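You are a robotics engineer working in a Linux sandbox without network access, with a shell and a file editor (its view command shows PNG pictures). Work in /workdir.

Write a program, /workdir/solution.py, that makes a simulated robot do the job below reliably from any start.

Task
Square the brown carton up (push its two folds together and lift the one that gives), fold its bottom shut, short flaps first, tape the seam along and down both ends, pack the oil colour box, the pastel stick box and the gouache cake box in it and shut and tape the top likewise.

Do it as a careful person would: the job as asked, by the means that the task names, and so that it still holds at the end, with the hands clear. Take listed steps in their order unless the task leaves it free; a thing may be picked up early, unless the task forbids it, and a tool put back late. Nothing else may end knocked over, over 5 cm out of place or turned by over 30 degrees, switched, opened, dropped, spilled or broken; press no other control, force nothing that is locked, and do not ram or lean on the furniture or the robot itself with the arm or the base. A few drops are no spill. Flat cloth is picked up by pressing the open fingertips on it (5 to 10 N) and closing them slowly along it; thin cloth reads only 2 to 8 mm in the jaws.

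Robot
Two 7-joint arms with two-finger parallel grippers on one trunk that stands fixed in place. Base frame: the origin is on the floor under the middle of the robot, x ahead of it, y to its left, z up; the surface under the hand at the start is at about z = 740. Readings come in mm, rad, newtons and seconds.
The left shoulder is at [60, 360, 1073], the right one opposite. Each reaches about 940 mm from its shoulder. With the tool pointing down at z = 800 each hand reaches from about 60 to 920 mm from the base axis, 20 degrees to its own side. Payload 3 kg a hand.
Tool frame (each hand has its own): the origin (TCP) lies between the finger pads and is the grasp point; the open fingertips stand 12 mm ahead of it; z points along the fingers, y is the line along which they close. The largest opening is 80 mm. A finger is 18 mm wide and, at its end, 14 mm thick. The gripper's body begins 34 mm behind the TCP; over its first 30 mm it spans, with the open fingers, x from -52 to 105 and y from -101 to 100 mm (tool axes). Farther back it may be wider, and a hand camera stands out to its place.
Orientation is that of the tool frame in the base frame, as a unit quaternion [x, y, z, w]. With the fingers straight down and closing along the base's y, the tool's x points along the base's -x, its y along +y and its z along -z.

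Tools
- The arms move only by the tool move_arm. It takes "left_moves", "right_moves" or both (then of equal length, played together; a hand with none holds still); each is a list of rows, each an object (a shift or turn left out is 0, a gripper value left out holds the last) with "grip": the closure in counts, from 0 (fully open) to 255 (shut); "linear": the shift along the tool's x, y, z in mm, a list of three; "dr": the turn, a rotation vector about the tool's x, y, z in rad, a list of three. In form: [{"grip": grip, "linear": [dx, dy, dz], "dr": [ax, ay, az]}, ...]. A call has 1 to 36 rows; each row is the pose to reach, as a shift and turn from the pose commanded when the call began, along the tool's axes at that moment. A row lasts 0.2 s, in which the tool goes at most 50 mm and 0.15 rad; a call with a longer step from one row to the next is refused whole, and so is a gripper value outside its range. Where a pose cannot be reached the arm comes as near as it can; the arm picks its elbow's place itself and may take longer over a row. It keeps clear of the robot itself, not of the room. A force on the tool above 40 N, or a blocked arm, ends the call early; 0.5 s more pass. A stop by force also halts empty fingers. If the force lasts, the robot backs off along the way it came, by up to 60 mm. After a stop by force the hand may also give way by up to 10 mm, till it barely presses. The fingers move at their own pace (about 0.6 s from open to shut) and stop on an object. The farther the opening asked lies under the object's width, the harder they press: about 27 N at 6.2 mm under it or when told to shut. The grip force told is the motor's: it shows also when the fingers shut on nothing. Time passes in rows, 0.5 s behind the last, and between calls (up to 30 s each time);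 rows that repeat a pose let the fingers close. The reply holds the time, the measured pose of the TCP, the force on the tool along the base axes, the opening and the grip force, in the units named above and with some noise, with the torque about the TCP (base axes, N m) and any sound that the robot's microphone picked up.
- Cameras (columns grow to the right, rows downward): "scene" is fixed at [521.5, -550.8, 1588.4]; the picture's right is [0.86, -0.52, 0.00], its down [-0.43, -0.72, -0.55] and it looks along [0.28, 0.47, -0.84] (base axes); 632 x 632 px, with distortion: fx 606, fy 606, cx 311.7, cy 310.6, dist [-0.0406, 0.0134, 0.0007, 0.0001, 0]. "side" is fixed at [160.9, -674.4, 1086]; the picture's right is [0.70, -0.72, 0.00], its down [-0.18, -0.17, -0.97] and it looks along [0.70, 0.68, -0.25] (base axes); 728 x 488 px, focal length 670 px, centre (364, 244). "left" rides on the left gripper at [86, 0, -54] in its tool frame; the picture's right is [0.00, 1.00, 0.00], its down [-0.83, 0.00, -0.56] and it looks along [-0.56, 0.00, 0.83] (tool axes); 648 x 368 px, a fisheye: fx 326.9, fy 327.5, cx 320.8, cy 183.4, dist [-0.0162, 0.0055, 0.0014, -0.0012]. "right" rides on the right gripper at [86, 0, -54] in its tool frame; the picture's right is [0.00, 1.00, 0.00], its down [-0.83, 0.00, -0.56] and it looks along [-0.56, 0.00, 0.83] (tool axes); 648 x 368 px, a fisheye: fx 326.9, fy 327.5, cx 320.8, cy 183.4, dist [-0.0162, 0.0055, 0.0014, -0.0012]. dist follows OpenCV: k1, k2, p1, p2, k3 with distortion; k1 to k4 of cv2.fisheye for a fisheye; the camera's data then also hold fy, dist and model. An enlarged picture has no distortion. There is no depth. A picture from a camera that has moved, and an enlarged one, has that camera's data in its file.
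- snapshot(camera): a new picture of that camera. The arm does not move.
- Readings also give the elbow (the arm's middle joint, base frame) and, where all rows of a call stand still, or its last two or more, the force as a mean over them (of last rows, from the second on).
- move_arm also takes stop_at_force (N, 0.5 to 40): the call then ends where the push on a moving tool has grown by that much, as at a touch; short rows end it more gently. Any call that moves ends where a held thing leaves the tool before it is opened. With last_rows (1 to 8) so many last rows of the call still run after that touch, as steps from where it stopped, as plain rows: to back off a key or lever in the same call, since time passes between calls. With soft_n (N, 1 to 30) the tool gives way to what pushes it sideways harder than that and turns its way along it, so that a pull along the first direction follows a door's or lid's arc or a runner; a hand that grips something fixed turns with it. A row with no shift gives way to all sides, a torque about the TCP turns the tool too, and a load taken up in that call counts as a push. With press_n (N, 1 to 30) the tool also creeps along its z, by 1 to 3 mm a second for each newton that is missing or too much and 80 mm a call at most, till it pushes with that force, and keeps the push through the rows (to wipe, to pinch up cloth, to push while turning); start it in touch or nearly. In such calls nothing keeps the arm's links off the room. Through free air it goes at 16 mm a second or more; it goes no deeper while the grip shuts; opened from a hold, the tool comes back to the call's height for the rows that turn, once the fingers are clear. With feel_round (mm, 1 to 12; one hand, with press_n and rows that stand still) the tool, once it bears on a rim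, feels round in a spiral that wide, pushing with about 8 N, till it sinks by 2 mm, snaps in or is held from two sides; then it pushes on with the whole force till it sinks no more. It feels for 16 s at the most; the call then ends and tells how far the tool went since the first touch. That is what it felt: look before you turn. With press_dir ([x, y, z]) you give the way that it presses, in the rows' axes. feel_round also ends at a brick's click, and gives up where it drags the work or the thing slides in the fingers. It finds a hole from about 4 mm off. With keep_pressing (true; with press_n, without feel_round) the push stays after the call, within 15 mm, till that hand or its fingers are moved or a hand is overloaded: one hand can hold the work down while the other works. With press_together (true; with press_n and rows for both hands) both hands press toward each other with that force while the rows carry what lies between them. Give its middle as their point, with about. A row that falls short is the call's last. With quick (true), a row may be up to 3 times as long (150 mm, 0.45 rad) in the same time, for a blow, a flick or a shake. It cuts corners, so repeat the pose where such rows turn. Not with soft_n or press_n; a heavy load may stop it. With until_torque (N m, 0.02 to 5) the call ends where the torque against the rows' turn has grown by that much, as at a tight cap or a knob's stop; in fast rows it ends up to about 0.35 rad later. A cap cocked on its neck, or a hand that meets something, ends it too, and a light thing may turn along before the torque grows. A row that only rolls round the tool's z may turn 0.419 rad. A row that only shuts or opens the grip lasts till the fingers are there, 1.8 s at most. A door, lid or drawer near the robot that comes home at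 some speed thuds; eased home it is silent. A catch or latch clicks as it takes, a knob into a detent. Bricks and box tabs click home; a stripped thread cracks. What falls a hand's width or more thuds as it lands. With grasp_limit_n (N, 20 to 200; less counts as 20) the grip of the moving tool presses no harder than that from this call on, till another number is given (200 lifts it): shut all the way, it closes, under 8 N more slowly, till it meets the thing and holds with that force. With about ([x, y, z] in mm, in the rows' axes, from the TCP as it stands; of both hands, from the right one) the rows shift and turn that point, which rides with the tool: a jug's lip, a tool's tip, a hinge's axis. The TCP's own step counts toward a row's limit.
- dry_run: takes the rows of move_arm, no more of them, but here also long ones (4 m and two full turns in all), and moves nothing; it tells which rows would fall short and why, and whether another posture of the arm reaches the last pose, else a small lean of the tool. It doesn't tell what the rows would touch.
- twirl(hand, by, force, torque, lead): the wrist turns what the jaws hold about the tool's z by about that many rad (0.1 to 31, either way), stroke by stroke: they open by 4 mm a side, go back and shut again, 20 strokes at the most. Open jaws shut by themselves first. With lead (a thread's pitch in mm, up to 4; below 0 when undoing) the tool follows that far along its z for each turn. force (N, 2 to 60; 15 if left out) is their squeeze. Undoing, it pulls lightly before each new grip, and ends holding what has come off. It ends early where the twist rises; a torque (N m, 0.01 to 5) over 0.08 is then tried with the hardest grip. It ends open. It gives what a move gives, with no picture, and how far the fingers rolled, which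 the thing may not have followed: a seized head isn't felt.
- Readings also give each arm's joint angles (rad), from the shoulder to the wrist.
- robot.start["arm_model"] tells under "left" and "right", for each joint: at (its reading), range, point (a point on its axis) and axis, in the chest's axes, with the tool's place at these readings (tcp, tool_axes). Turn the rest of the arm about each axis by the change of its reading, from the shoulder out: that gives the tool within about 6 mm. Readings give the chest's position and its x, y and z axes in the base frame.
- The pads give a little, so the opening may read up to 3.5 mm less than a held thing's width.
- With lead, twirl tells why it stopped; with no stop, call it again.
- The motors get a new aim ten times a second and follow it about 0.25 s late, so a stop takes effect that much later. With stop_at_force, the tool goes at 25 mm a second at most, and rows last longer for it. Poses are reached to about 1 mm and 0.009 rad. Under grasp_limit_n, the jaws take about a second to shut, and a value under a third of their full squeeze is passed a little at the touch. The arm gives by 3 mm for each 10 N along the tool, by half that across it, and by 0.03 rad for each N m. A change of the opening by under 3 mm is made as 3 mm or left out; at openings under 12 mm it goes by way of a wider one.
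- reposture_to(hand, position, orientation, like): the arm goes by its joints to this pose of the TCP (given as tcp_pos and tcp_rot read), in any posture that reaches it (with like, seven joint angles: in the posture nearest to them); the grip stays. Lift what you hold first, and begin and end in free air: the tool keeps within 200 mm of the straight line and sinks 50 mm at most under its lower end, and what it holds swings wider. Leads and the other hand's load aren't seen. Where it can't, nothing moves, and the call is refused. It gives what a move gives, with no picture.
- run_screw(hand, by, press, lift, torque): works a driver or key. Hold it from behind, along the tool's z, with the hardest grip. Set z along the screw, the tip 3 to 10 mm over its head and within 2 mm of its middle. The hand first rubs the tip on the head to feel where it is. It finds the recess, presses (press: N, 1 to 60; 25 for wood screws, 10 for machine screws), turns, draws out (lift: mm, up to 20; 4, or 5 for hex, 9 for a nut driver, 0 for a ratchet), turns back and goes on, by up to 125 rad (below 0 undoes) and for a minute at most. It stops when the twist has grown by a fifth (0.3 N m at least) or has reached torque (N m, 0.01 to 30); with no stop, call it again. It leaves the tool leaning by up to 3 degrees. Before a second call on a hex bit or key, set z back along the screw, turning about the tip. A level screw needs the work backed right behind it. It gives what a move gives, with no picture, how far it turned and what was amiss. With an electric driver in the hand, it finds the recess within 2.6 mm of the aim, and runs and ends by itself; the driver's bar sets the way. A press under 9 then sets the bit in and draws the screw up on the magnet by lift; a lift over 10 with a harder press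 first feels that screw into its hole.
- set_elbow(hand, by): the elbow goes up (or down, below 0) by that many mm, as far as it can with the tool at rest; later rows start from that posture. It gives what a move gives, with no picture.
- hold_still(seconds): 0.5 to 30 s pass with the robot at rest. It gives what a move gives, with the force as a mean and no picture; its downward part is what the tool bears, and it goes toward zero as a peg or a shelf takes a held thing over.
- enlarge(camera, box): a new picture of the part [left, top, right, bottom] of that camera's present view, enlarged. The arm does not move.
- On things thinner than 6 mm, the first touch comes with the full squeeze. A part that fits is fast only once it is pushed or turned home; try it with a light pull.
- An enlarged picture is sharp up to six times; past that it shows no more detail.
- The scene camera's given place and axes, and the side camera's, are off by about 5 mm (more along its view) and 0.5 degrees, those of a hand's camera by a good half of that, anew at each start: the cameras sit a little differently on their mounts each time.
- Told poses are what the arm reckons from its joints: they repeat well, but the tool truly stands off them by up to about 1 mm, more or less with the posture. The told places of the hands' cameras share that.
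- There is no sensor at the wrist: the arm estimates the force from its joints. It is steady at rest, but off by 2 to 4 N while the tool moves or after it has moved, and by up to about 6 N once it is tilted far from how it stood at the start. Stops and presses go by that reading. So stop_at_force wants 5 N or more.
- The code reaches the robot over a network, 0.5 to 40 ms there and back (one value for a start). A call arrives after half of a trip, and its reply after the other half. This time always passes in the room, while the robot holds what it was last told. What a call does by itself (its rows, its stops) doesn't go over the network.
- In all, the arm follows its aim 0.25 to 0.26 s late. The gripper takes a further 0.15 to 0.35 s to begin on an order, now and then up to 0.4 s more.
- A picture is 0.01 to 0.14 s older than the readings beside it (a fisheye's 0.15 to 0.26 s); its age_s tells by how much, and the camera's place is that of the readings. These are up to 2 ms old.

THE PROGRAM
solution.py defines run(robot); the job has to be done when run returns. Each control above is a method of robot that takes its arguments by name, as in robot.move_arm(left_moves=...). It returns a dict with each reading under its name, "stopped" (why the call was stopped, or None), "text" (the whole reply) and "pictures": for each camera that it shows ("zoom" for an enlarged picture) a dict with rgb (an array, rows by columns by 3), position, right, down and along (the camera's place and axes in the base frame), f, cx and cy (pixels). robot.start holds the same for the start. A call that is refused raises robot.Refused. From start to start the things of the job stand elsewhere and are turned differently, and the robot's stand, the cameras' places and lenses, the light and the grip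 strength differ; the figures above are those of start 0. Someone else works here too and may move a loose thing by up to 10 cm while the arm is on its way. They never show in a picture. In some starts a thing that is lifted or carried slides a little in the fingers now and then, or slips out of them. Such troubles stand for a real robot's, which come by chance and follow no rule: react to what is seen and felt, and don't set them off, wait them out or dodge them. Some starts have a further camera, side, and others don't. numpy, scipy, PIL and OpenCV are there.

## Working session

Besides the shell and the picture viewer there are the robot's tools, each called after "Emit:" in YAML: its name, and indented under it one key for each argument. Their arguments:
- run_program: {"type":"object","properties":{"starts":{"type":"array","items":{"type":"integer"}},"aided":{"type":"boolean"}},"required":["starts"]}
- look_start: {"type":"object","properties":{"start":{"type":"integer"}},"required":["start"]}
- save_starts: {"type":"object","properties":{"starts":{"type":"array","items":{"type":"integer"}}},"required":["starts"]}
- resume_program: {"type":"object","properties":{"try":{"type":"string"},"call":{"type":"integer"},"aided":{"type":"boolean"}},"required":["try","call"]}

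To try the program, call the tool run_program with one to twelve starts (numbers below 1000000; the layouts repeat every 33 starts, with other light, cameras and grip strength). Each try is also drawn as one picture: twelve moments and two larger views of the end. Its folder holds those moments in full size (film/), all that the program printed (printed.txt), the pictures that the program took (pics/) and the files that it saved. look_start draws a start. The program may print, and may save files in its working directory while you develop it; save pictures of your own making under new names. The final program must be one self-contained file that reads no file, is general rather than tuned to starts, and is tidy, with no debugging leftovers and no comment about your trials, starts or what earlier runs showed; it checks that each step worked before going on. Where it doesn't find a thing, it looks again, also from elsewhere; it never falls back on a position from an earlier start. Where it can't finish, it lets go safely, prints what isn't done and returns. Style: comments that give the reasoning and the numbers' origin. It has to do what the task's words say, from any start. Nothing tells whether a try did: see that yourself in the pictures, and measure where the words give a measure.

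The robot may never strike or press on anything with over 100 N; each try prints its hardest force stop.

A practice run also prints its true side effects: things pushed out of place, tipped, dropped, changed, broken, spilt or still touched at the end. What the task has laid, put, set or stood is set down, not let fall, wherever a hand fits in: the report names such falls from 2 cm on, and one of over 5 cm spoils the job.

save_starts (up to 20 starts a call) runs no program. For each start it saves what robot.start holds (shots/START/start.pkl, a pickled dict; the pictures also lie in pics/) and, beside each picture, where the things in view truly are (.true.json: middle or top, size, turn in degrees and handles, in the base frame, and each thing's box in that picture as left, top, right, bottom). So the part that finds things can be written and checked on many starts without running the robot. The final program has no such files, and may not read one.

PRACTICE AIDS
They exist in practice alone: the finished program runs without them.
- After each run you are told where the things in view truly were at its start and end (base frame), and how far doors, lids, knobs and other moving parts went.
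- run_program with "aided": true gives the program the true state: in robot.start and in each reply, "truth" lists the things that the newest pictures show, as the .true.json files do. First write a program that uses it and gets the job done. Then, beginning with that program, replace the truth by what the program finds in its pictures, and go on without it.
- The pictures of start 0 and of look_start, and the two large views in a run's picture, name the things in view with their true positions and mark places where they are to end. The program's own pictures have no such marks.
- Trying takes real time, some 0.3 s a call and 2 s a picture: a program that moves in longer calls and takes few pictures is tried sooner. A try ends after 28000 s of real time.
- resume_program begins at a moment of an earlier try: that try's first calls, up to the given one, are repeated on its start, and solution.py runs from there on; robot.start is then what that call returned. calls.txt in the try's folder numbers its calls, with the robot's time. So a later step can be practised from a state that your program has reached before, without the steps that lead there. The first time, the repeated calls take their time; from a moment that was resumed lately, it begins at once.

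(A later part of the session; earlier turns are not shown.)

```bash
cd /workdir; cat src/b_eyes.py src/y_run.py src/z_dev.py dev/mock.py dev/m dev/lg dev/callat
```

```text
class Eyes:
    """Takes the hands' cameras to where they see well, and finds things in their pictures."""
    BENCH = (vec(720, -50), (300, 720))       # middle and reach of all that the arms can get at

    def __init__(self, robot, arms):
        self.robot, self.arms = robot, arms
        self.cameras = {hand: Camera() for hand in HANDS}

    def shoot(self, *hands):
        self.arms.rest()                      # a picture is up to 0.26 s old, and the arm lags by as much
        return [View(self.robot.snapshot(camera=hand)['pictures'][hand], self.arms.opening(hand), self.cameras[hand])
                for hand in hands]

    def overview(self, hands=HANDS, shift=0.0):
        """Three views of the bench for each hand, from above the tallest thing on it and turned three ways."""
        arms, views = self.arms, []
        arms.move({hand: [(arms.aim[hand][0] * vec(1, 1, 0) + 1120 * UP, None)] for hand in hands})
        for x, y, z, yaw in ((520, 170, 1100, 55), (470, 320, 1180, 0), (640, 170, 1080, -90)):
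            arms.travel_together({hand: (vec(x + shift, -90 + OUTWARD[hand] * y, z + abs(shift)), OUTWARD[hand] * yaw, 0)
                                  for hand in hands}, opening=80)
            views += self.shoot(*hands)
        arms.park(*hands)
        return views

    def survey(self):
        """The bench's front edge and left end, the flat carton, the gun and the boxes."""
        for shift in (0, 40, -40):
            views = self.overview(shift=shift)
            for camera in self.cameras.values():
                camera.cast = learn_cast([view for view in views if view.camera is camera])
            flat, gun = find_flat(views), find_gun(views, *self.BENCH)
            boxes = {name: find_box(views, name, *self.BENCH) for name in BOXES}
            if flat is not None and gun and all(boxes.values()):
                calibrate(views, flat, gun, boxes)
                return *find_rims(views), self.middle_of(flat), gun, boxes
        raise Trouble('not all things were found on the bench')

    def search(self, what, hand, find):
        """Looks from where the hand is, then from 120 higher, then all over the bench."""
        found = find(self.shoot(hand), False)
        if found is None:
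            self.arms.shift(hand, vec(-40, 0, 120), opening=80)
            found = find(self.shoot(hand), False)
        for shift in (0, 40):
            if found is None:
                found = find(self.overview([hand], shift), True)
        if found is None:
            raise Trouble(f'the {what} is not to be seen')
        return found

    def box(self, name, guess, hand='left'):
        return self.search(name, hand, lambda views, anywhere: find_box(
            views, name, *(self.BENCH if anywhere else (guess.origin, (220, 220)))))

    def gun(self, guess):
        return self.search('tape gun', 'right', lambda views, anywhere: find_gun(
            views, *(self.BENCH if anywhere else (guess.origin, (320, 320)))))

    @staticmethod
    def middle_of(flat):
        return Place(as_place(flat, TABLE).at(0, -WIDTH / 2), flat[2])

    def flat(self, guess):
        self.arms.travel('right', guess.origin + vec(-130, 0, 340), 0, opening=80)
        return self.middle_of(self.search('flat carton', 'right', lambda views, _: find_flat(views)))

    def hover(self, place, height, hands=HANDS, shift=0.0):
        """From the two sides, and with the cameras outward, each hand sees the whole carton and not the other hand."""
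        self.arms.travel_together({hand: (place.at(shift - 50, OUTWARD[hand] * 140) * vec(1, 1, 0) + height * UP,
                                          place.yaw - 90 * OUTWARD[hand], 0) for hand in hands}, opening=80)
        return self.shoot(*hands)

    def lying(self, guess):
        """The sleeve's lower wall, and the angle to which it is open."""
        views = self.hover(Place(guess.at(0, 30), guess.yaw), 1120)
        values = find_sleeve(views, np.r_[as_values(guess), 70])
        return as_place(values, TABLE), values[3]

    def standing(self, guess, hands=HANDS):
        for higher, shift in ((0, 0), (40, 20), (60, -30)):
            views = self.hover(guess, guess.origin[2] + 255 + higher, hands, shift)
            carton, score = find_standing(views, guess)
            if score > 0.45 and np.linalg.norm(carton.origin - guess.origin) < 60:
                return carton
            if score > 0.45:
                guess = carton
        raise Trouble('the carton does not stand as it should')

    def taped(self, carton):
        """Whether tape lies 45 down the near end, all along the seam, and 45 down the far end."""
        seam = [(x, CARD / 2) for x in range(-100, 101, 20)]
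        along, tails = np.zeros(len(seam), bool), []
        for end, x, yaw in ((-1, -140, 0), (1, 125, 180)):
            self.arms.travel('right', carton.at(x, 0, 110), carton.yaw + yaw, opening=80)
            view, = self.shoot('right')
            along |= shows_tape(view, carton, seam)
            tails.append(shows_tape(view, carton, [(end * (END + CARD / 2), -z) for z in (15, 30, 45)]).all())
        return tails[0], along.all(), tails[1]

    def packed(self, name, carton, floor):
        """Where the box lies in the carton, seen by the left hand as it comes up out of it; None if it is not there."""
        return find_box(self.shoot('left'), name, carton.origin, (160, 160), floor)

STOP = None
def staged(name):
    f0 = getattr(Job, name)
    def f(self, *a):
        try: out = f0(self, *a)
        except Stop: raise
        except Exception:
            if name in TOP: note(''.join(traceback.format_exc().splitlines(True)[-7:]))
            raise
        self.done = getattr(self, 'done', []) + [name]
        keep(self, name)
        if name == STOP: raise Stop
        return out
    setattr(Job, name, f)
class Stop(BaseException): pass
TOP = ('survey', 'clear_bench', 'erect', 'shut_and_tape', 'turn_over', 'pack')
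for _n in TOP + ('square_up', 'crease_short_flap', 'centre', 'fold_long_flaps', 'hold_seam', 'tape', 'turn_round', 'spread_long_flaps', 'put_in', 'back_off'): staged(_n)
_run, _init = run, Job.__init__
def run(robot):
    def init(self, robot):
        _init(self, robot); restore(self); todo = list(TOP[:5]) + ['pack', 'shut_and_tape']; skip = []
        for n in getattr(self, 'done', []):
            if n == todo[0]: skip.append(todo.pop(0))
        for n in set(skip):
            def once(n=n):
                if n in skip: return skip.remove(n)
                return getattr(Job, n)(self)
            self.__dict__[n] = once
        if skip and getattr(self, 'done')[-1] in ('tape', 'back_off', 'put_in', 'hold_seam') and self.carton: self.look()
    Job.__init__ = init
    with suppress(Stop): _run(robot)


# ================= dev only
import json, os, pickle, sys, traceback
np.set_printoptions(precision=1, suppress=True, linewidth=200)
def things(r):
    t = r.get('truth') or []
    return {x['name']: x for x in (t if isinstance(t, list) else t['things'])}
def brief(T):
    c = T.get('brown carton', {}); g = lambda n: T.get('brown carton ' + n, {}).get('now', np.nan)
    return (f"C{np.array(c.get('centre', [0]), int)} y{c.get('yaw')} t{c.get('tilt')} phi{g('right wall'):.0f} b " + ' '.join(f"{g(w + ' bottom flap'):.0f}" for w in ('right', 'left', 'back', 'front'))
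            + ' t ' + ' '.join(f"{g(w + ' top flap'):.0f}" for w in ('right', 'left', 'back', 'front')))
_call0 = Arms._call
def _call(self, method, **a):
    _call0(self, method, **a)
    f = sys._getframe(1)
    while f.f_back and not isinstance(f.f_locals.get('self'), (Job, Eyes)): f = f.f_back
    hs = [h for h in HANDS if h + '_moves' in a or a.get('hand') == h] or HANDS
    extra = [l[:140] for l in self.last['text'].split('\n') if not l.startswith(('t:', 'left_', 'left j', 'right_', 'right j', 'chest', 'stops so'))]
    qs = lambda h: min(min(q - lo, hi - q) for q, lo, hi in zip(np.degrees(self.last[h + '_joint angles']), (-166, -101, -166, 4, -166, -35, -211), (166, 101, 166, 176, 166, 181, 121)))
    with open('log.txt', 'a') as o:
        print(f"{self.last['t']:.1f} {f.f_code.co_name}:{f.f_lineno}", *[f"{h[0].upper()}{self.pose(h)[0]}F{self.force(h)}o{self.opening(h):.1f}g{self.last[h + "_grasp_force"]:.0f}m{qs(h):.0f}" for h in hs], brief(things(self.last)) if 'truth' in self.last else '', *extra, *[np.degrees(self.last[h + '_joint angles']).astype(int) for h in hs if qs(h) < 15], file=o)
Arms._call = _call
def keep(job, stage):
    st = {k: v for k, v in job.__dict__.items() if k not in ('arms', 'eyes') and not callable(v)}
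    st = dict(stage=stage, t=job.arms.last['t'], job=plain(st), aim=dict(job.arms.aim), holding=dict(job.arms.holding), eyes={h: dict(c.__dict__) for h, c in job.eyes.cameras.items()},
              pos=[job.arms.pose(h)[0] for h in HANDS])
    with open('states.pkl' if 'mock' in os.getcwd() else '/workdir/tmp/states.pkl', 'ab') as o: o.write(pickle.dumps(st))
    note(f"== {stage} at t={st['t']:.1f}")
def plain(x):
    if isinstance(x, Place): return ('@', type(x).__name__, dict(x.__dict__))
    if isinstance(x, dict): return {k: plain(v) for k, v in x.items()}
    return x
def unplain(x):
    if isinstance(x, tuple) and len(x) == 3 and isinstance(x[0], str) and x[0] == '@': return globals()[x[1]](**x[2])
    if isinstance(x, dict): return {k: unplain(v) for k, v in x.items()}
    return x
def restore(job):
    if job.arms.last['t'] < 1: return None
    best = None
    with open('/workdir/tmp/states.pkl', 'rb') as f:
        while True:
            try: st = pickle.load(f)
            except EOFError: break
            d = abs(st['t'] - job.arms.last['t']) * .3 + sum(np.linalg.norm(p - job.arms.pose(h)[0]) for p, h in zip(st['pos'], HANDS))
            if best is None or d <= best[0] + .05: best = (d, st)
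    st = best[1]; print('restored', st['stage'], 'mismatch', round(best[0], 1))
    job.__dict__.update(unplain(st['job'])); job.arms.aim = st['aim']; job.arms.holding = st['holding']; job.eyes.cameras.update({h: Camera(**d) for h, d in st['eyes'].items()})
    return st['stage']
#EDGES=[550,450,450,450,500,450,550,450,500,550,500,500,450,500,550,450,500,500,450,550,450,500,500,500,550,500,550,450,500,450,550,500,450]
def note(*a):
    with open('log.txt', 'a') as o: print('  #', *a, file=o)

class Spy:
    """logs pictures and compares what Eyes find with the truth (if aided)"""
    def __init__(self, robot, arms): self.r = robot; self.arms = arms; self.pics = []; self.T = {}; self.n = 0
    def __getattr__(self, k): return getattr(self.r, k)
    def snapshot(self, camera):
        r = self.r.snapshot(camera=camera); self.T.update(things(r)); self.pics.append({**r['pictures'][camera], 'hand': camera, 'opening': self.arms.opening(camera)}); return r
def true_standing(T):
    P = lambda n: vec(*T['brown carton' + n]['centre'])
    f, k = P(''), P(' back wall'); c = (f + k) / 2; es = (f - k) * np.sign((f - k)[1])
    yaw = wrap(T['brown carton']['yaw'], 0, 180); end = 'bottom' if c[2] > 830 else 'top'
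    out = Standing(vec(c[0], c[1], 0), yaw, wrap(bearing(es) - 90 - yaw), np.full(4, np.nan))
    for w in ('right', 'left', 'back', 'front'):
        t = T.get(f'brown carton {w} {end} flap')
        if t: p = out.local(vec(*t['pivot'])); out.flaps[int(p[0] > 0) if w in ('right', 'left') else 2 + int(p[1] > 0)] = t['now']
    return out
def sv(c): return np.r_[c.origin[:2], c.yaw, c.skew, c.flaps]
def spied(kind):
    f0 = getattr(Eyes, kind)
    def f(self, *a):
        if not isinstance(self.robot, Spy): self.robot = Spy(self.robot, self.arms)
        s = self.robot; s.pics, s.T = [], {}; out = 'failed'
        try:
            out = f0(self, *a); return out
        finally:
            s.n += 1; os.makedirs('obs', exist_ok=True); T = s.T
            g = next((x for x in a if isinstance(x, Place)), None)
            pickle.dump(dict(kind=kind, pics=s.pics, truth=T, guess=plain(g), args=[plain(x) for x in a], cams={h: dict(c.__dict__) for h, c in self.cameras.items()}), open(f'obs/{s.n:03d}_{kind}.pkl', 'wb'))
            tv = lambda n: vec(*T[n]['centre'][:2], T[n]['yaw']); val = out; err = ''
            try:
                if kind == 'survey': val = (out[:2], [c.mount for c in self.cameras.values()]); err = [as_values(out[2]) - as_values(self.middle_of(tv('brown carton') + (0, 0, 90)))] + [wrap(as_values(b) - tv(n), 0, 180) for n, b in out[4].items()]
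                elif kind in ('box', 'packed'): val = (a[0][:3], as_values(out)); err = wrap(val[1] - tv(a[0]), 0, 180)
                elif kind == 'gun': val = as_values(out); err = val - tv('red tape gun')
                elif kind == 'flat': val = as_values(out); err = val - as_values(self.middle_of(tv('brown carton') + (0, 0, 90)))
                elif kind == 'lying': val = np.r_[as_values(out[0]), out[1]]; err = val[:3] - tv('brown carton') - (0, 0, 90)
                elif kind == 'standing': val = sv(out); err = val - sv(true_standing(T))
            except Exception: pass
            note(f'{s.n} {kind}[{len(s.pics)}]', val, 'ERR', err)
    setattr(Eyes, kind, f)
for _k in ('survey', 'box', 'gun', 'flat', 'lying', 'standing', 'taped', 'packed'): spied(_k)
# mock.py RUN : plays solution.py against a kinematic stub that hands out RUN's pictures (catches Python errors only)
import sys,os,glob,pickle,numpy as np,shutil
from scipy.spatial.transform import Rotation as Ro
run=sys.argv[1]; shutil.rmtree('/workdir/tmp/mock',ignore_errors=True); os.makedirs('/workdir/tmp/mock'); os.chdir('/workdir/tmp/mock')
ns={}; exec(compile(open('/workdir/solution.py').read(),'solution.py','exec'),ns)
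pics=[(p,o['truth']) for f in sorted(glob.glob(f'/workdir/runs/{run}/obs/*.pkl')) for o in [pickle.load(open(f,'rb'))] for p in o['pics']]
class R:
    class Refused(Exception): pass
    def __init__(s):
        s.p={'left':np.array([570.,208,978]),'right':np.array([540.,-200,1077])}; s.r={h:np.diag([-1.,1,-1]) for h in s.p}; s.o={h:80. for h in s.p}; s.t=0; s.k=0; s.start=s.reply(); s.calls=0
    def reply(s):
        d=dict(t=s.t,stopped=None,text='heard: rip, snap')
        for h,sd in (('left',1),('right',-1)):
            v=s.p[h]-ns['SHOULDER'][h]; q7=sd*((np.degrees(np.arctan2(s.r[h][1,1],s.r[h][0,1]))-90-np.degrees(np.arctan2(v[1],v[0]))))
            d.update({h+'_tcp_pos':s.p[h].tolist(),h+'_tcp_rot':Ro.from_matrix(s.r[h]).as_quat().tolist(),h+'_contact_force':[0,0,0],h+'_moment':[0,0,0],h+'_opening':s.o[h],h+'_grasp_force':0,h+'_joint angles':[0,0,0,2,0,1,np.radians((q7+225)%360-225)]})
        return d
    def move_arm(s,**a):
        s.calls+=1
        for h in s.p:
            rows=a.get(h+'_moves')
            if not rows: continue
            assert len(rows)<=36
            l=np.array([[0,0,0]]+[r.get('linear',[0,0,0]) for r in rows]); q=Ro.from_rotvec([[0,0,0]]+[r.get('dr',[0,0,0]) for r in rows])
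            assert np.linalg.norm(np.diff(l,axis=0),axis=1).max()<=50 and (q[:-1].inv()*q[1:]).magnitude().max()<=.15
            s.p[h]=s.p[h]+s.r[h]@l[-1]; s.r[h]=s.r[h]@q[-1].as_matrix(); s.t+=.2*len(rows)/sum(k.endswith('moves') for k in a)
            if 'grip' in rows[-1]:
                g=rows[-1]['grip']; s.o[h]=80*(1-g/255) if g<255 else (s.o[h]-21 if h=='left' else 3 if s.o[h]<55 else 22)
        s.t+=.5; return s.reply()
    def hold_still(s,seconds): s.t+=seconds; return s.reply()
    def reposture_to(s,hand,position,orientation,like=None): s.p[hand]=np.array(position); s.r[hand]=Ro.from_quat(orientation).as_matrix(); return s.reply()
    def snapshot(s,camera):
        c=s.p[camera]+s.r[camera]@[86,0,-54]
        i=min((i for i,(p,_) in enumerate(pics) if p['hand']==camera),key=lambda i: np.linalg.norm(pics[i][0]['position']-c)+60*np.linalg.norm(pics[i][0]['right']-s.r[camera][:,1])+(i-s.k)*(12 if i>s.k else -40)+30*(i==s.k))
        s.k=i; return dict(pictures={camera:pics[i][0]},truth=list(pics[i][1].values()))
Eyes,Place=ns['Eyes'],ns['Place']; seen={}
def ideal(kind,f):
    f0=getattr(Eyes,kind)
    def g(self,*a):
        seen[kind]=seen.get(kind,0)+1
        if seen[kind]<3:
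            try: f0(self,*a)
            except ns['Trouble'] as e: print('(mock)',kind,e)
        return f(*a)
    setattr(Eyes,kind,g)
for k,f in dict(box=lambda n,g,*a:g,gun=lambda g,*a:g,flat=lambda g,*a:g,standing=lambda g,*a:g,lying=lambda g,*a:(g,70),taped=lambda *a:True,packed=lambda n,c,fl,*a:Place(np.r_[c.origin[:2],fl+ns['BOXES'][n][2]],c.yaw+90)).items(): ideal(k,f)
r=R(); ns['run'](r); print('mock ended t',round(r.t),'calls',r.calls)
#!/bin/bash
# m [stop stage] [experiment file] : aided build
cd /workdir/src; cat a_base.py b_sight.py b_eyes.py c_steps.py d_run.py z_dev.py y_run.py ${2:+../$2} | sed "s/^STOP = None/STOP = '${1:-}'/" > ../solution.py; python3 -m py_compile ../solution.py
#!/bin/bash
# lg run[:start] [grep pattern] [tail n] [width]
cd /workdir; r=${1%%:*}; s=; [[ $1 == *:* ]] && s=start${1##*:}; d=$(ls -d runs/${r}_${s}* | tail -1); grep -E "${2:-.}" $d/log.txt | tail -${3:-30} | sed 's/  */ /g; s/\[ /[/g; s/ \]/]/g' | cut -c1-${4:-260}
#!/bin/bash
# callat run[:start] stage : last call of a stage
cd /workdir; r=${1%%:*}; s=; [[ $1 == *:* ]] && s=start${1##*:}; d=$(ls -d runs/${r}_${s}* | tail -1); t=$(grep "== $2 at" $d/log.txt | sed 's/.*t=//'); echo $d t=$t; grep -B1 -A1 -F " $t" $d/calls.txt | cut -c1-100
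```

```bash
cd /workdir; cat src/b_sight.py
```

```text
# ---------------------------------------------------------------- pictures

# Colours are (log R/G, log G/B), which light and shade leave as they are; the values are measured in white light.
BENCH_COLOUR = vec(0.13, 0.21)
HUES = {'blue': vec(-0.75, -0.6), 'red': vec(1.1, 0.22), 'green': vec(-0.7, 0.4), 'orange': vec(0.54, 1.27),
        'rim': vec(0.7, 0.65)}
BOX_HUES = dict(zip(BOXES, ('blue', 'red', 'green')))


@dataclass
class Camera:
    """What has been learnt about a hand's camera."""
    mount: np.ndarray = field(default_factory=lambda: np.zeros(6))    # its true shift and turn, in its own axes
    cast: np.ndarray = field(default_factory=lambda: np.zeros(2))     # its colour cast


class View:
    """One picture of a hand's camera."""

    def __init__(self, picture, opening, camera):
        self.picture, self.camera = picture, camera
        self.position = np.array(picture['position'], float)
        self.axes = np.column_stack([picture[axis] for axis in ('right', 'down', 'along')])
        log = np.log(cv2.GaussianBlur(picture['rgb'].astype(np.float32), (0, 0), 0.8) + 4)
        self.light, self.colour = log.mean(axis=2), -np.diff(log, axis=2)
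        layers = np.dstack([self.light, self.colour])
        self.slopes = [cv2.Sobel(layers, -1, dx, 1 - dx, scale=1 / 8) for dx in (1, 0)]
        # The fingers stand in the picture's lowest quarter, 1.4 pixels to either side for each mm of the opening.
        v, u = np.indices(self.light.shape)
        u, v = u - picture['cx'], v - picture['cy']
        self.clear = (((v < 78) | (np.abs(u) < 1.4 * opening - 8)) & (np.hypot(u, v) < 330)).astype(np.float32)
        self.clear[:2] = self.clear[-2:] = self.clear[:, :2] = self.clear[:, -2:] = 0

    def project(self, points, mount=None):
        mount, lens = self.camera.mount if mount is None else mount, self.picture
        p = ((points - self.position) @ self.axes - mount[:3]) @ Rotation.from_rotvec(np.radians(mount[3:])).as_matrix()
        radius = np.hypot(p[..., 0], p[..., 1]) + 1e-9
        angle = np.arctan2(radius, p[..., 2])
        scale = angle * np.polyval([*lens['dist'][3::-1], 1], angle ** 2) / radius
        return p[..., :2] * scale[..., None] * (lens['f'], lens['fy']) + (lens['cx'], lens['cy'])

    @staticmethod
    def sample(image, pixels):
        return cv2.remap(image, pixels.astype(np.float32), None, cv2.INTER_LINEAR)

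    def likeness(self, kind):
        """From 0 to 1, how much each pixel looks like card, like a white label, or like one of the hues."""
        colour = self.colour - self.camera.cast
        red, yellow = colour[..., 0], colour[..., 1]
        if kind == 'card':            # the two add up to 0.34 on the bench, to 0.67 on card and to more in its shade
            score = np.minimum((red + yellow - 0.42) / 0.14, np.minimum(red - 0.1, yellow - 0.6 * red) / 0.08)
        elif kind == 'white':
            score = np.minimum(0.26 - np.abs(red) - np.abs(yellow), self.light - np.median(self.light) - 0.1) / 0.1
        else:
            hue = unit(HUES[kind])
            least = max(BENCH_COLOUR @ hue, 0) * 1.5      # the bench and the card are warm themselves
            score = (colour @ hue - 1.5 * np.abs(colour @ (-hue[1], hue[0])) - least) / 0.25
        return np.clip(score, 0, 1).astype(np.float32)


class Plan:
    """A map of a level plane, to which all views add what they see of it."""
    CELL = 3.0

    def __init__(self, views, centre, reach):
        x, y = np.meshgrid(*(c + np.arange(-r, r, self.CELL) for c, r in zip(centre, reach)), indexing='ij')
        self.points = np.dstack([x, y, np.full_like(x, centre[2])])
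        self.views = [(view, view.project(self.points)) for view in views]

    def layer(self, kind):
        seen = sum(view.sample(view.clear, pixels) for view, pixels in self.views)
        return sum(view.sample(view.likeness(kind) * view.clear, pixels) for view, pixels in self.views) / np.maximum(seen, 1)

    def match(self, pattern, size, period):
        """Slides and turns a pattern over the map: its best Place and score.

        pattern(x, y) lists (kind, weight, region); the score adds up each kind's mean over its region by the weights.
        """
        cells = np.arange(-int(size / self.CELL), int(size / self.CELL) + 1) * self.CELL
        x, y = np.meshgrid(cells, cells, indexing='ij')
        layers = {kind: self.layer(kind) for kind, _, _ in pattern(x, y)}
        best = (None, -np.inf)
        for yaw in np.arange(-period / 2, period / 2, 5.0):
            cos, sin = cos_sin(yaw)
            kernels = dict.fromkeys(layers, 0)
            for kind, weight, region in pattern(cos * x + sin * y, cos * y - sin * x):
                kernels[kind] += weight * region / region.sum()
            score = sum(cv2.filter2D(layers[kind], -1, kernels[kind], borderType=cv2.BORDER_CONSTANT) for kind in layers)
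            cell = np.unravel_index(np.argmax(score), score.shape)
            if score[cell] > best[1]:
                best = (Place(self.points[cell], yaw), score[cell])
        return best


def within(x, y, length, width):
    return (np.abs(x) < length / 2) & (np.abs(y) < width / 2)


# ---------------------------------------------------------------- shapes, and fitting them to pictures

@dataclass
class Shape:
    edges: np.ndarray                                                       # pairs of points
    faces: np.ndarray = field(default_factory=lambda: np.zeros((0, 4, 3)))  # parallelograms that hide what is behind

    def __add__(self, other):
        return Shape(np.concatenate([self.edges, other.edges]), np.concatenate([self.faces, other.faces]))

    def moved(self, origin, rotation):
        return Shape(origin + self.edges @ rotation.T, origin + self.faces @ rotation.T)

    def points(self, count):
        """That many points along each edge."""
        k = (np.arange(count)[:, None] + 0.5) / count
        return self.edges[:, None, 0] * (1 - k) + self.edges[:, None, 1] * k

    def hides(self, points, eye):
        corner, u, v = self.faces[:, 0], self.faces[:, 1] - self.faces[:, 0], self.faces[:, 3] - self.faces[:, 0]
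        to_face = np.linalg.inv(np.stack([u, v, np.cross(u, v) / np.linalg.norm(np.cross(u, v), axis=1)[:, None]], 2))
        start = np.einsum('fij,fj->fi', to_face, eye - corner)
        rays = np.einsum('fij,...j->...fi', to_face, points - eye)
        crosses = start[:, 2] * (start + rays)[..., 2] < -0.5 * np.abs(start[:, 2])      # and ends 0.5 mm behind it
        hit = start[:, :2] - rays[..., :2] * (start[:, 2] / np.where(crosses, rays[..., 2], 1))[..., None]
        return (crosses & (np.abs(hit - 0.5) < 0.5).all(axis=-1)).any(axis=-1)


def sides(polygons):
    polygons = np.asarray(polygons, float)
    return np.stack([polygons, np.roll(polygons, -1, axis=-2)], axis=-2).reshape(-1, 2, 3)


def rectangle(length, width):
    return vec((1, 1, 0), (-1, 1, 0), (-1, -1, 0), (1, -1, 0)) * vec(length, width, 0) / 2


def carton_shape(skew, upper, lower):
    """Both faces of the walls and flaps, in the axes of Standing; the flaps' angles are in its order."""
    along, across = vec(LENGTH / 2, 0, 0), rot('z', skew) @ vec(0, WIDTH / 2, 0)
    faces = []
    for middle, half, drop, top, bottom in zip((-along, along, -across, across), (across, across, along, along),
                                               (SHORT_DROP, SHORT_DROP, 0, 0), upper, lower):
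        out = unit(vec(half[1], -half[0], 0))
        out *= np.sign(out @ middle)
        middle, slotted = middle + out * CARD / 2, half - 3 * unit(half)
        panels = [(middle - drop * UP, (2 * drop - WALL) * UP, half)]
        for hinge, way, (cos, sin) in ((-drop, UP, cos_sin(top)), (drop - WALL, -UP, cos_sin(bottom))):
            panels.append((middle + hinge * UP, FLAP * (cos * way - sin * out), slotted))
        for hinge, reach, side in panels:
            corners = vec(hinge - side, hinge + side, hinge + side + reach, hinge - side + reach)
            normal = unit(np.cross(side, reach)) * CARD / 2
            faces += [corners + normal, corners - normal]
    return Shape(sides(faces), np.array(faces))


def standing_shape(values, rim):
    """The carton on end, from x, y, yaw, skew and the four upper flaps' angles."""
    lower = np.full(4, 90 if rim == RIM_UPRIGHT else 0)
    return carton_shape(values[3], values[4:8], lower).moved(vec(*values[:2], rim), rot('z', values[2]))


def sleeve_shape(values):
    """The carton on a long wall, from that wall's x, y and yaw and the angle to which it is open, 2 when flat."""
    cos, sin = cos_sin(values[3])
    shape = carton_shape(90 - values[3], np.zeros(4), np.zeros(4))
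    shape = shape.moved(vec(WALL / 2, -WIDTH / 2 * cos, CARD + WIDTH / 2 * sin), np.roll(np.eye(3), 1, axis=0))
    return shape.moved(vec(*values[:2], TABLE), rot('z', values[2]))


def block(length, width, height):
    """A cuboid whose top lies about the origin."""
    top = rectangle(length, width)
    walls = np.concatenate([sides(top), sides(top)[:, ::-1] - height * UP], axis=1)
    return Shape(np.concatenate([walls[:, :2], walls[:, 1:3], walls[:, 2:]]), np.concatenate([[top], walls]))


def box_shape(values, name, floor=TABLE):
    """A box and the label on it, which leaves a border of about 7."""
    length, width, height = BOXES[name]
    shape = block(length, width, height) + Shape(sides(rectangle(0.89 * length, 0.78 * width)))
    return shape.moved(vec(*values[:2], floor + height), rot('z', values[2]))


def gun_shape(values):
    """The outer and inner rim of the roll, and the handle."""
    circle = np.column_stack([*cos_sin(np.arange(0, 360, 30)), np.zeros(12)]) * 1.023      # its chords' mean radius is 1
    shape = Shape(sides([GUN_ROLL + 54 * circle, GUN_ROLL + 38.5 * circle]))
    shape += block(126, 21, 36).moved(vec(-90, GUN_GRIP[1], 18), np.eye(3))
    return shape.moved(vec(*values[:2], GUN_LEVEL), rot('z', values[2]))


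PIECES = 5       # each edge is looked for in so many pieces


def edge_profiles(view, shape, reach):
    """For each piece of an edge that is in sight: which it is, its normal and its length in the picture, and how
    plain an edge (0 to 1) the picture has there at each whole offset along that normal, out to `reach` pixels."""
    pixels = view.project(shape.points(PIECES * 4)).reshape(-1, 4, 2)
    run = pixels[:, 3] - pixels[:, 0]
    length = np.linalg.norm(run, axis=1) + 1e-9
    seen = (view.sample(view.clear, pixels).min(axis=1) > 0.99) & (length > 1)
    seen[seen] = ~shape.hides(shape.points(PIECES).reshape(-1, 3)[seen], view.position)
    pieces = np.flatnonzero(seen)
    if not len(pieces):
        return pieces, np.zeros((0, 2)), np.zeros(0), np.zeros((0, 2 * reach + 1))
    normals = run[seen, ::-1] * (-1, 1) / length[seen, None]
    probes = pixels[seen][:, None] + np.arange(-reach, reach + 1)[:, None, None] * normals[:, None, None]
    along_u, along_v = (view.sample(slope, probes.reshape(len(pieces), -1, 2)).reshape(len(pieces), -1, 4, 3).mean(axis=2)
                        for slope in view.slopes)
    slope = np.linalg.norm(along_u * normals[:, :1, None] + along_v * normals[:, 1:, None], axis=2)
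    return pieces, normals, length[seen], slope ** 2 / (slope ** 2 + 0.04 ** 2)     # grain makes about 0.01 a pixel


def support(views, shape, reach=1):
    """How well, from 0 to 1, the pictures bear out the shape's edges."""
    profiles = [edge_profiles(view, shape, reach)[2:] for view in views]
    return sum(length @ plain.max(axis=1) for length, plain in profiles) / (sum(length.sum() for length, _ in profiles) + 50)


def fit(views, make_shape, start, slack, reaches=(10, 7, 5, 3, 3, 2), cameras=()):
    """Moves a shape's edges onto the pictures' (Gauss-Newton, with a narrowing search for each piece's edge).

    slack is how far each value may be off at the start. The mounts of the given cameras are fitted along with them.
    """
    count = len(start)
    start = np.concatenate([start, *(camera.mount for camera in cameras)])
    slack = np.concatenate([slack, *([2.5, 2.5, 4, 0.3, 0.3, 0.3] for _ in cameras)])
    values, nudges = start.copy(), 0.05 * np.eye(len(start))
    mounts = {id(camera): slice(count + 6 * i, count + 6 * i + 6) for i, camera in enumerate(cameras)}
    for reach in reaches:
        shape = make_shape(values[:count])
        middles = [make_shape((values + nudge)[:count]).points(PIECES).reshape(-1, 3) if nudge[:count].any()
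                   else shape.points(PIECES).reshape(-1, 3) for nudge in (0 * values, *nudges)]
        rows = []
        for view in views:
            pieces, normals, length, plain = edge_profiles(view, shape, reach + 1)
            before, middle, after = plain[:, :-2], plain[:, 1:-1], plain[:, 2:]
            offsets = np.arange(-reach, reach + 1)
            peaks = middle * (middle > before) * (middle >= after) * np.exp(-(offsets / reach) ** 2)
            best = np.arange(len(pieces)), peaks.argmax(axis=1)
            offset = offsets[best[1]] + (after - before)[best] / (2 * (2 * middle - before - after)[best].clip(1e-6))
            mount = mounts.get(id(view.camera))
            pixels = [view.project(points[pieces], None if mount is None else (values + nudge)[mount])
                      for points, nudge in zip(middles, (0 * values, *nudges))]
            slopes = np.einsum('vpi,pi->pv', np.array(pixels[1:]) - pixels[0], normals) / 0.05
            rows.append((slopes, offset.clip(-reach, reach), peaks[best] * np.minimum(length / 20, 1)))
        slopes, offset, weight = (np.concatenate(part) for part in zip(*rows))
        step = 0 * values
        for width in (reach, reach / 2, reach / 3, reach / 3):
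            weighted = slopes.T * weight / (1 + ((offset - slopes @ step) / width) ** 2) ** 2
            step = np.linalg.solve(weighted @ slopes + np.diag(slack ** -2.0),
                                   weighted @ offset + (start - values) / slack ** 2)
        values = values + step
        for camera in cameras:
            camera.mount = values[mounts[id(camera)]]
    return values[:count]


def match_outline(views, make_shape, start, steps):
    """Moves a shape until it covers most of what looks like card, and least else. It works from far off."""
    maps = [cv2.resize((view.likeness('card') - 0.5) * view.clear, None, fx=0.5, fy=0.5, interpolation=cv2.INTER_AREA)
            for view in views]

    def misfit(values):
        borders = Shape(sides(make_shape(values).faces[::2])).points(4).reshape(-1, 16, 3)
        total = 0.0
        for view, card in zip(views, maps):
            covered = np.zeros(card.shape, np.uint8)
            for border in view.project(borders):
                cv2.fillPoly(covered, [np.int32(border * 8)], 1, shift=4)
            total -= card[covered > 0].sum()
        return total

    simplex = np.vstack([start, start + np.diag(steps)])
    return minimize(misfit, start, method='Nelder-Mead',
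                    options={'initial_simplex': simplex, 'xatol': 1.0, 'fatol': 20.0, 'maxfev': 200}).x


def as_values(place):
    return vec(*place.origin[:2], place.yaw)


def as_place(values, height):
    return Place(vec(*values[:2], height), values[2])


# ---------------------------------------------------------------- finding the things

def learn_cast(views):
    """The commonest colour on the bench's plane is the bench's."""
    plan = Plan(views, vec(720, -50, TABLE), (170, 600))
    colours = np.concatenate([view.sample(view.colour, pixels)[view.sample(view.clear, pixels) > 0.99]
                              for view, pixels in plan.views])
    colour = np.percentile(colours, 30, axis=0)
    for _ in range(5):
        colour = np.median(colours[np.abs(colours - colour).max(axis=1) < 0.06], axis=0)
    return colour - BENCH_COLOUR


def find_rims(views):
    """The x of the bench's front edge and the y of its left end, from its orange edge band."""
    plan = Plan(views, vec(650, 100, TABLE), (300, 600))
    rim, x, y = plan.layer('rim'), plan.points[:, 0, 0], plan.points[0, :, 1]
    front = x[np.argmax(rim[:, y < 200].mean(axis=1))]
    left = y[np.argmax(rim[x > front + 20].mean(axis=0) * (y > 150))]
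    return front, left


def find_box(views, name, centre, reach, floor=TABLE):
    """A white label in a border of the box's colour."""
    (length, width, height), hue = BOXES[name], BOX_HUES[name]

    def pattern(x, y):
        label = within(x, y, length - 14, width - 14)
        return [(hue, 1, within(x, y, length, width) & ~label), (hue, -0.7, label), ('white', 0.5, label)]

    place, score = Plan(views, vec(*centre[:2], floor + height), reach).match(pattern, 70, 180)
    if score < 0.4:
        return None
    values = fit(views, lambda v: box_shape(v, name, floor), as_values(place), vec(4, 4, 4), (5, 4, 3, 2))
    return as_place(values, floor + height)


def find_gun(views, centre, reach):
    """An orange roll on a red hub, with a red handle beside it."""
    def pattern(x, y):
        radius = np.hypot(x, y)
        return [('orange', 0.4, (radius > 40) & (radius < 54)), ('red', 0.3, radius < 37),
                ('red', 0.3, within(x + GUN_ROLL[0] + 90, y + GUN_ROLL[1] - GUN_GRIP[1], 120, 22))]

    roll, score = Plan(views, vec(*centre[:2], GUN_LEVEL + 20), reach).match(pattern, 190, 360)
    if score < 0.65:
        return None
    start = as_values(Place(roll.at(*-GUN_ROLL), roll.yaw))
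    return as_place(fit(views, gun_shape, start, vec(6, 6, 5), (8, 6, 4, 3, 2)), GUN_LEVEL)


def find_flat(views):
    """The flat carton, as the values of sleeve_shape. The slots between its flaps tell which way round it lies."""
    def pattern(x, y):
        inside = within(x, y, *FLAT_SIZE)
        return [('card', 1, inside), ('card', -0.5, within(x, y, FLAT_SIZE[0] + 40, FLAT_SIZE[1] + 40) & ~inside)]

    place, score = Plan(views, vec(720, -120, TABLE + 9), (380, 540)).match(pattern, 250, 180)
    if score < 0.55:
        return None
    ways = [Place(place.origin, place.yaw + turn) for turn in (0, 180)]
    fits = [fit(views, sleeve_shape, vec(*way.at(0, WIDTH / 2)[:2], wrap(way.yaw), 2), vec(8, 8, 4, 0.05)) for way in ways]
    return min(fits, key=lambda values: slot_brightness(views, values))


def slot_brightness(views, values):
    wall = as_place(values, TABLE + 11)
    slots = np.array([[wall.at(x, LENGTH / 2 - WIDTH + y) for y in np.arange(-6, 6.5)] for x in (-110, -90, -70, 70, 90, 110)])
    total = 0.0
    for view in views:
        pixels = view.project(slots)
        light = view.sample(view.light, pixels)[view.sample(view.clear, pixels).min(axis=1) > 0.99]
        total += (light.min(axis=1) - light.max(axis=1)).sum()
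    return total


def find_sleeve(views, guess):
    """The opened carton on its long wall, as the values of sleeve_shape."""
    starts = [guess] + [match_outline(views, sleeve_shape, vec(*guess[:3], angle), vec(20, 20, 8, 10)) for angle in (5, 35, 70)]
    fits = [fit(views, sleeve_shape, start, vec(10, 10, 5, 6)) for start in starts]
    return max(fits, key=lambda values: support(views, sleeve_shape(values)))


def find_shut(views, guess):
    """The carton on end with its upper flaps down, and its support; none if the dark inside shows between them."""
    def shape(values):
        return standing_shape(np.r_[values, 0, 90, 90, 90, 90], guess.origin[2])

    starts = as_values(guess), match_outline(views, shape, as_values(guess), vec(20, 20, 8))
    values = max((fit(views, shape, start, vec(10, 10, 5)) for start in starts), key=lambda v: support(views, shape(v)))
    carton = Standing(vec(*values[:2], guess.origin[2]), values[2], 0.0, np.full(4, 90.0))
    spots = np.array([[carton.at(x, y, CARD / 2) for x in (0, 10, 20)] for y in (-55, -45, -35, 35, 45, 55)])
    even = all(np.ptp(np.median(view.sample(view.light, view.project(spots)), axis=1)) < 0.4 for view in views)
    return carton, even * support(views, shape(values))


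def find_standing(views, guess):
    """The carton on end, and its support."""
    rim, flaps = guess.origin[2], np.array(guess.flaps, float)
    if flaps.min() == 90:
        carton, score = find_shut(views, guess)
        if score:
            return carton, score
        flaps = vec(60, 60, 45, 45)       # as they spring back

    def shape(values):
        return standing_shape(values, rim)

    def settle(start):
        values = fit(views, shape, np.r_[start, flaps], vec(10, 10, 5, 5, 2, 2, 2, 2), (10, 7, 5))
        for index in (6, 7, 4, 5):        # a flap may stand anywhere, so it is swung through its whole range
            tries = [np.where(np.arange(8) == index, angle, values) for angle in np.arange(-44, 90, 4.0)]
            values = max(tries, key=lambda v: support(views, shape(v), 2) - 3e-4 * abs(v[index] - flaps[index - 4]))
        values = fit(views, shape, values, vec(5, 5, 3, 3, 4, 4, 4, 4), (6, 4, 3, 2))
        return values, support(views, shape(values))

    start = np.r_[as_values(guess), guess.skew]
    rough = match_outline(views, lambda v: shape(np.r_[v, flaps]), start, vec(20, 20, 8, 8))
    values, score = max(map(settle, (start, rough)), key=lambda result: result[1])
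    return Standing(vec(*values[:2], rim), values[2], values[3], values[4:]), score


def shows_tape(view, carton, stations):
    """For each (x, z) on the shut carton's middle line, whether it is redder than the card beside it.

    Tape adds 0.07 to log R/G where it glares and 0.25 where it does not.
    """
    across = rot('z', carton.skew)[:, 1]
    points = np.array([[carton.at(*(vec(x, 0, z) + y * across)) for y in (-12, -7, 7, 12, -52, -42, 42, 52)]
                       for x, z in stations])
    pixels = view.project(points)
    red = view.sample(view.colour, pixels)[..., 0]
    return (red[:, :4].mean(axis=1) - np.median(red[:, 4:], axis=1) > 0.045) & (view.sample(view.clear, pixels).min(axis=1) > 0.99)


def calibrate(views, flat, gun, boxes):
    """Fits the cameras' mounts so that all views agree on the things, whose sizes are known."""
    def scene(values):
        shape = sleeve_shape(np.r_[values[:3], 2]) + gun_shape(values[3:6])
        for name, box in zip(boxes, values[6:].reshape(-1, 3)):
            shape += box_shape(box, name)
        return shape

    start = np.concatenate([flat[:3], *map(as_values, (gun, *boxes.values()))])
    cameras = list({id(view.camera): view.camera for view in views}.values())
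    fit(views, scene, start, np.full(len(start), 5.0), (6, 5, 4, 3, 3, 2, 2), cameras)
```

```bash
cd /workdir; python3 - <<'E'
s=open('dev/mock.py').read()
s=s.replace("3 if s.o[h]<55 else 22","3 if 47<s.o[h]<55 else 22")
s=s.replace("taped=lambda *a:True","taped=lambda *a:(True,True,seen['taped']%2==0)")
s=s.replace("h+'_grasp_force':0","h+'_grasp_force':int(os.environ.get('G',22))")
open('dev/mock.py','w').write(s)
E
dev/m; time python3 dev/mock.py 063_start18; G=42 python3 dev/mock.py 063_start18; ls runs | tail -12; nproc
```

```text
The carton is packed, shut and taped.
mock ended t 822 calls 452
The carton is packed, shut and taped.
mock ended t 843 calls 464
065_start119
066_start100
066_start104
066_start113
066_start119
067_start100
068_start100
069_start100
069_start104
069_start113
070_start100
071_start100
2
real	0m16.540s
user	0m16.541s
sys	0m0.581s
```

```bash
cd /workdir; dev/m turn_over
```

```text
(no output)
```

Emit:
resume_program:
  try: "069_start100"
  call: 152
  aided: true

```text
start 100: the program ran to its end; ended at 623 s after 221 calls; force stops 3, the hardest at 70 N; side effects: none; picture: runs/072_start100/film.png
truly, at the start (base frame, mm): brown carton middle [646.0, -214.0, 742.0], turned -109.0 degrees; oil colour box middle [681.0, 11.0, 755.0], turned 5.0 degrees; brown carton inside top [606.0, -200.0, 818.0], turned -109.0 degrees; pastel stick box middle [616.0, 128.0, 753.0], turned 62.0 degrees; gouache cake box middle [829.0, 65.0, 751.0], turned -12.0 degrees; brown carton back bottom flap middle [515.0, -327.0, 751.0], turned to 0.0 degrees (shut 90.0, open 0.0); brown carton right bottom flap middle [507.0, -362.0, 744.0], turned to -0.0 degrees (shut 90.0, open 0.0); brown carton back wall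 middle [596.0, -356.0, 751.0], turned to 178.0 degrees (shut 90.0, open 0.0); brown carton right wall middle [585.0, -389.0, 744.0], turned to 2.0 degrees (shut 90.0, open 0.0); brown carton front bottom flap middle [564.0, -186.0, 742.0], turned to 0.0 degrees (shut 90.0, open 0.0); brown carton left bottom flap middle [579.0, -154.0, 748.0], turned to 0.0 degrees (shut 90.0, open 0.0); brown carton back top flap middle [678.0, -384.0, 751.0], turned to 0.0 degrees (shut 90.0, open 0.0); brown carton left wall middle [657.0, -181.0, 748.0], turned to 2.0 degrees (shut 90.0, open 0.0); brown carton right top flap middle [663.0, -416.0, 744.0], turned to -0.0 degrees (shut 90.0, open 0.0); brown carton front top flap middle [727.0, -242.0, 742.0], turned to 0.0 degrees (shut 90.0, open 0.0); brown carton left top flap middle [735.0, -208.0, 748.0], turned to 0.0 degrees (shut 90.0, open 0.0)
truly, at the end (base frame, mm): brown carton middle [663.0, -13.0, 742.0], turned -46.0 degrees; oil colour box middle [656.0, 255.0, 755.0], turned 0.0 degrees; brown carton inside top [633.0, -42.0, 818.0], turned -46.0 degrees; pastel stick box middle [533.0, 255.0, 753.0], turned 0.0 degrees; gouache cake box middle [535.0, 404.0, 751.0], turned 0.0 degrees; brown carton left top flap middle [645.0, 124.0, 819.0], turned to -4.2 degrees (shut 90.0, open 0.0); red tape gun middle [654.0, -567.0, 769.0], turned 7.0 degrees; brown carton back bottom flap middle [634.0, -51.0, 857.0], turned to 90.3 degrees (shut 90.0, open 0.0); brown carton left wall middle [588.0, 65.0, 819.0], turned to 87.4 degrees (shut 90.0, open 0.0); brown carton right bottom flap middle [685.0, -99.0, 820.0], turned to 90.0 degrees (shut 90.0, open 0.0); brown carton back wall middle [668.0, -18.0, 895.0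], turned to 92.6 degrees (shut 90.0, open 0.0)
truly, parts that move: brown carton back bottom flap turns from 90 (shut) to 0 (open) degrees: 0 at the start, -1.9 to 90.3 on the way, 90.3 at the end; brown carton right bottom flap turns from 90 (shut) to 0 (open) degrees: -0 at the start, -0 to 122.1 on the way, 90 at the end; brown carton back wall turns from 90 (shut) to 0 (open) degrees: 178 at the start, 46.4 to 178 on the way, 92.6 at the end; brown carton right wall turns from 90 (shut) to 0 (open) degrees: 2 at the start, 2 to 133.6 on the way, 87.4 at the end; brown carton front bottom flap turns from 90 (shut) to 0 (open) degrees: 0 at the start, -6.8 to 90.4 on the way, 90.3 at the end; brown carton left bottom flap turns from 90 (shut) to 0 (open) degrees: 0 at the start, 0 to 116.5 on the way, 90 at the end; brown carton back top flap turns from 90 (shut) to 0 (open) degrees: 0 at the start, -0.7 to 2.6 on the way, -0.7 at the end; brown carton left wall turns from 90 (shut) to 0 (open) degrees: 2 at the start, 2 to 133.6 on the way, 87.4 at the end
restored crease_short_flap mismatch 0.3
While shutting and taping its bottom: stopped in row 2 (left hand): the force on the tool passed its limit at 70 N (the readings are from after the stop); the commanded pose is now the measured one
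While shutting and taping its bottom: stopped in row 2 (left hand): the force on the tool passed its limit at 63 N (the readings are from after the stop); the commanded pose is now the measured one
While shutting and taping its bottom: stopped in row 2 (left hand): the force on the tool passed its limit at 58 N (the readings are from after the stop); the commanded pose is now the measured one
While shutting and taping its bottom: the carton does not stand as it should
While shutting and taping its bottom: a pose was out of reach
While shutting and taping its bottom: a pose was out of reach
Not done: shutting and taping its bottom, turning it over, packing the boxes, shutting and taping its top.
```

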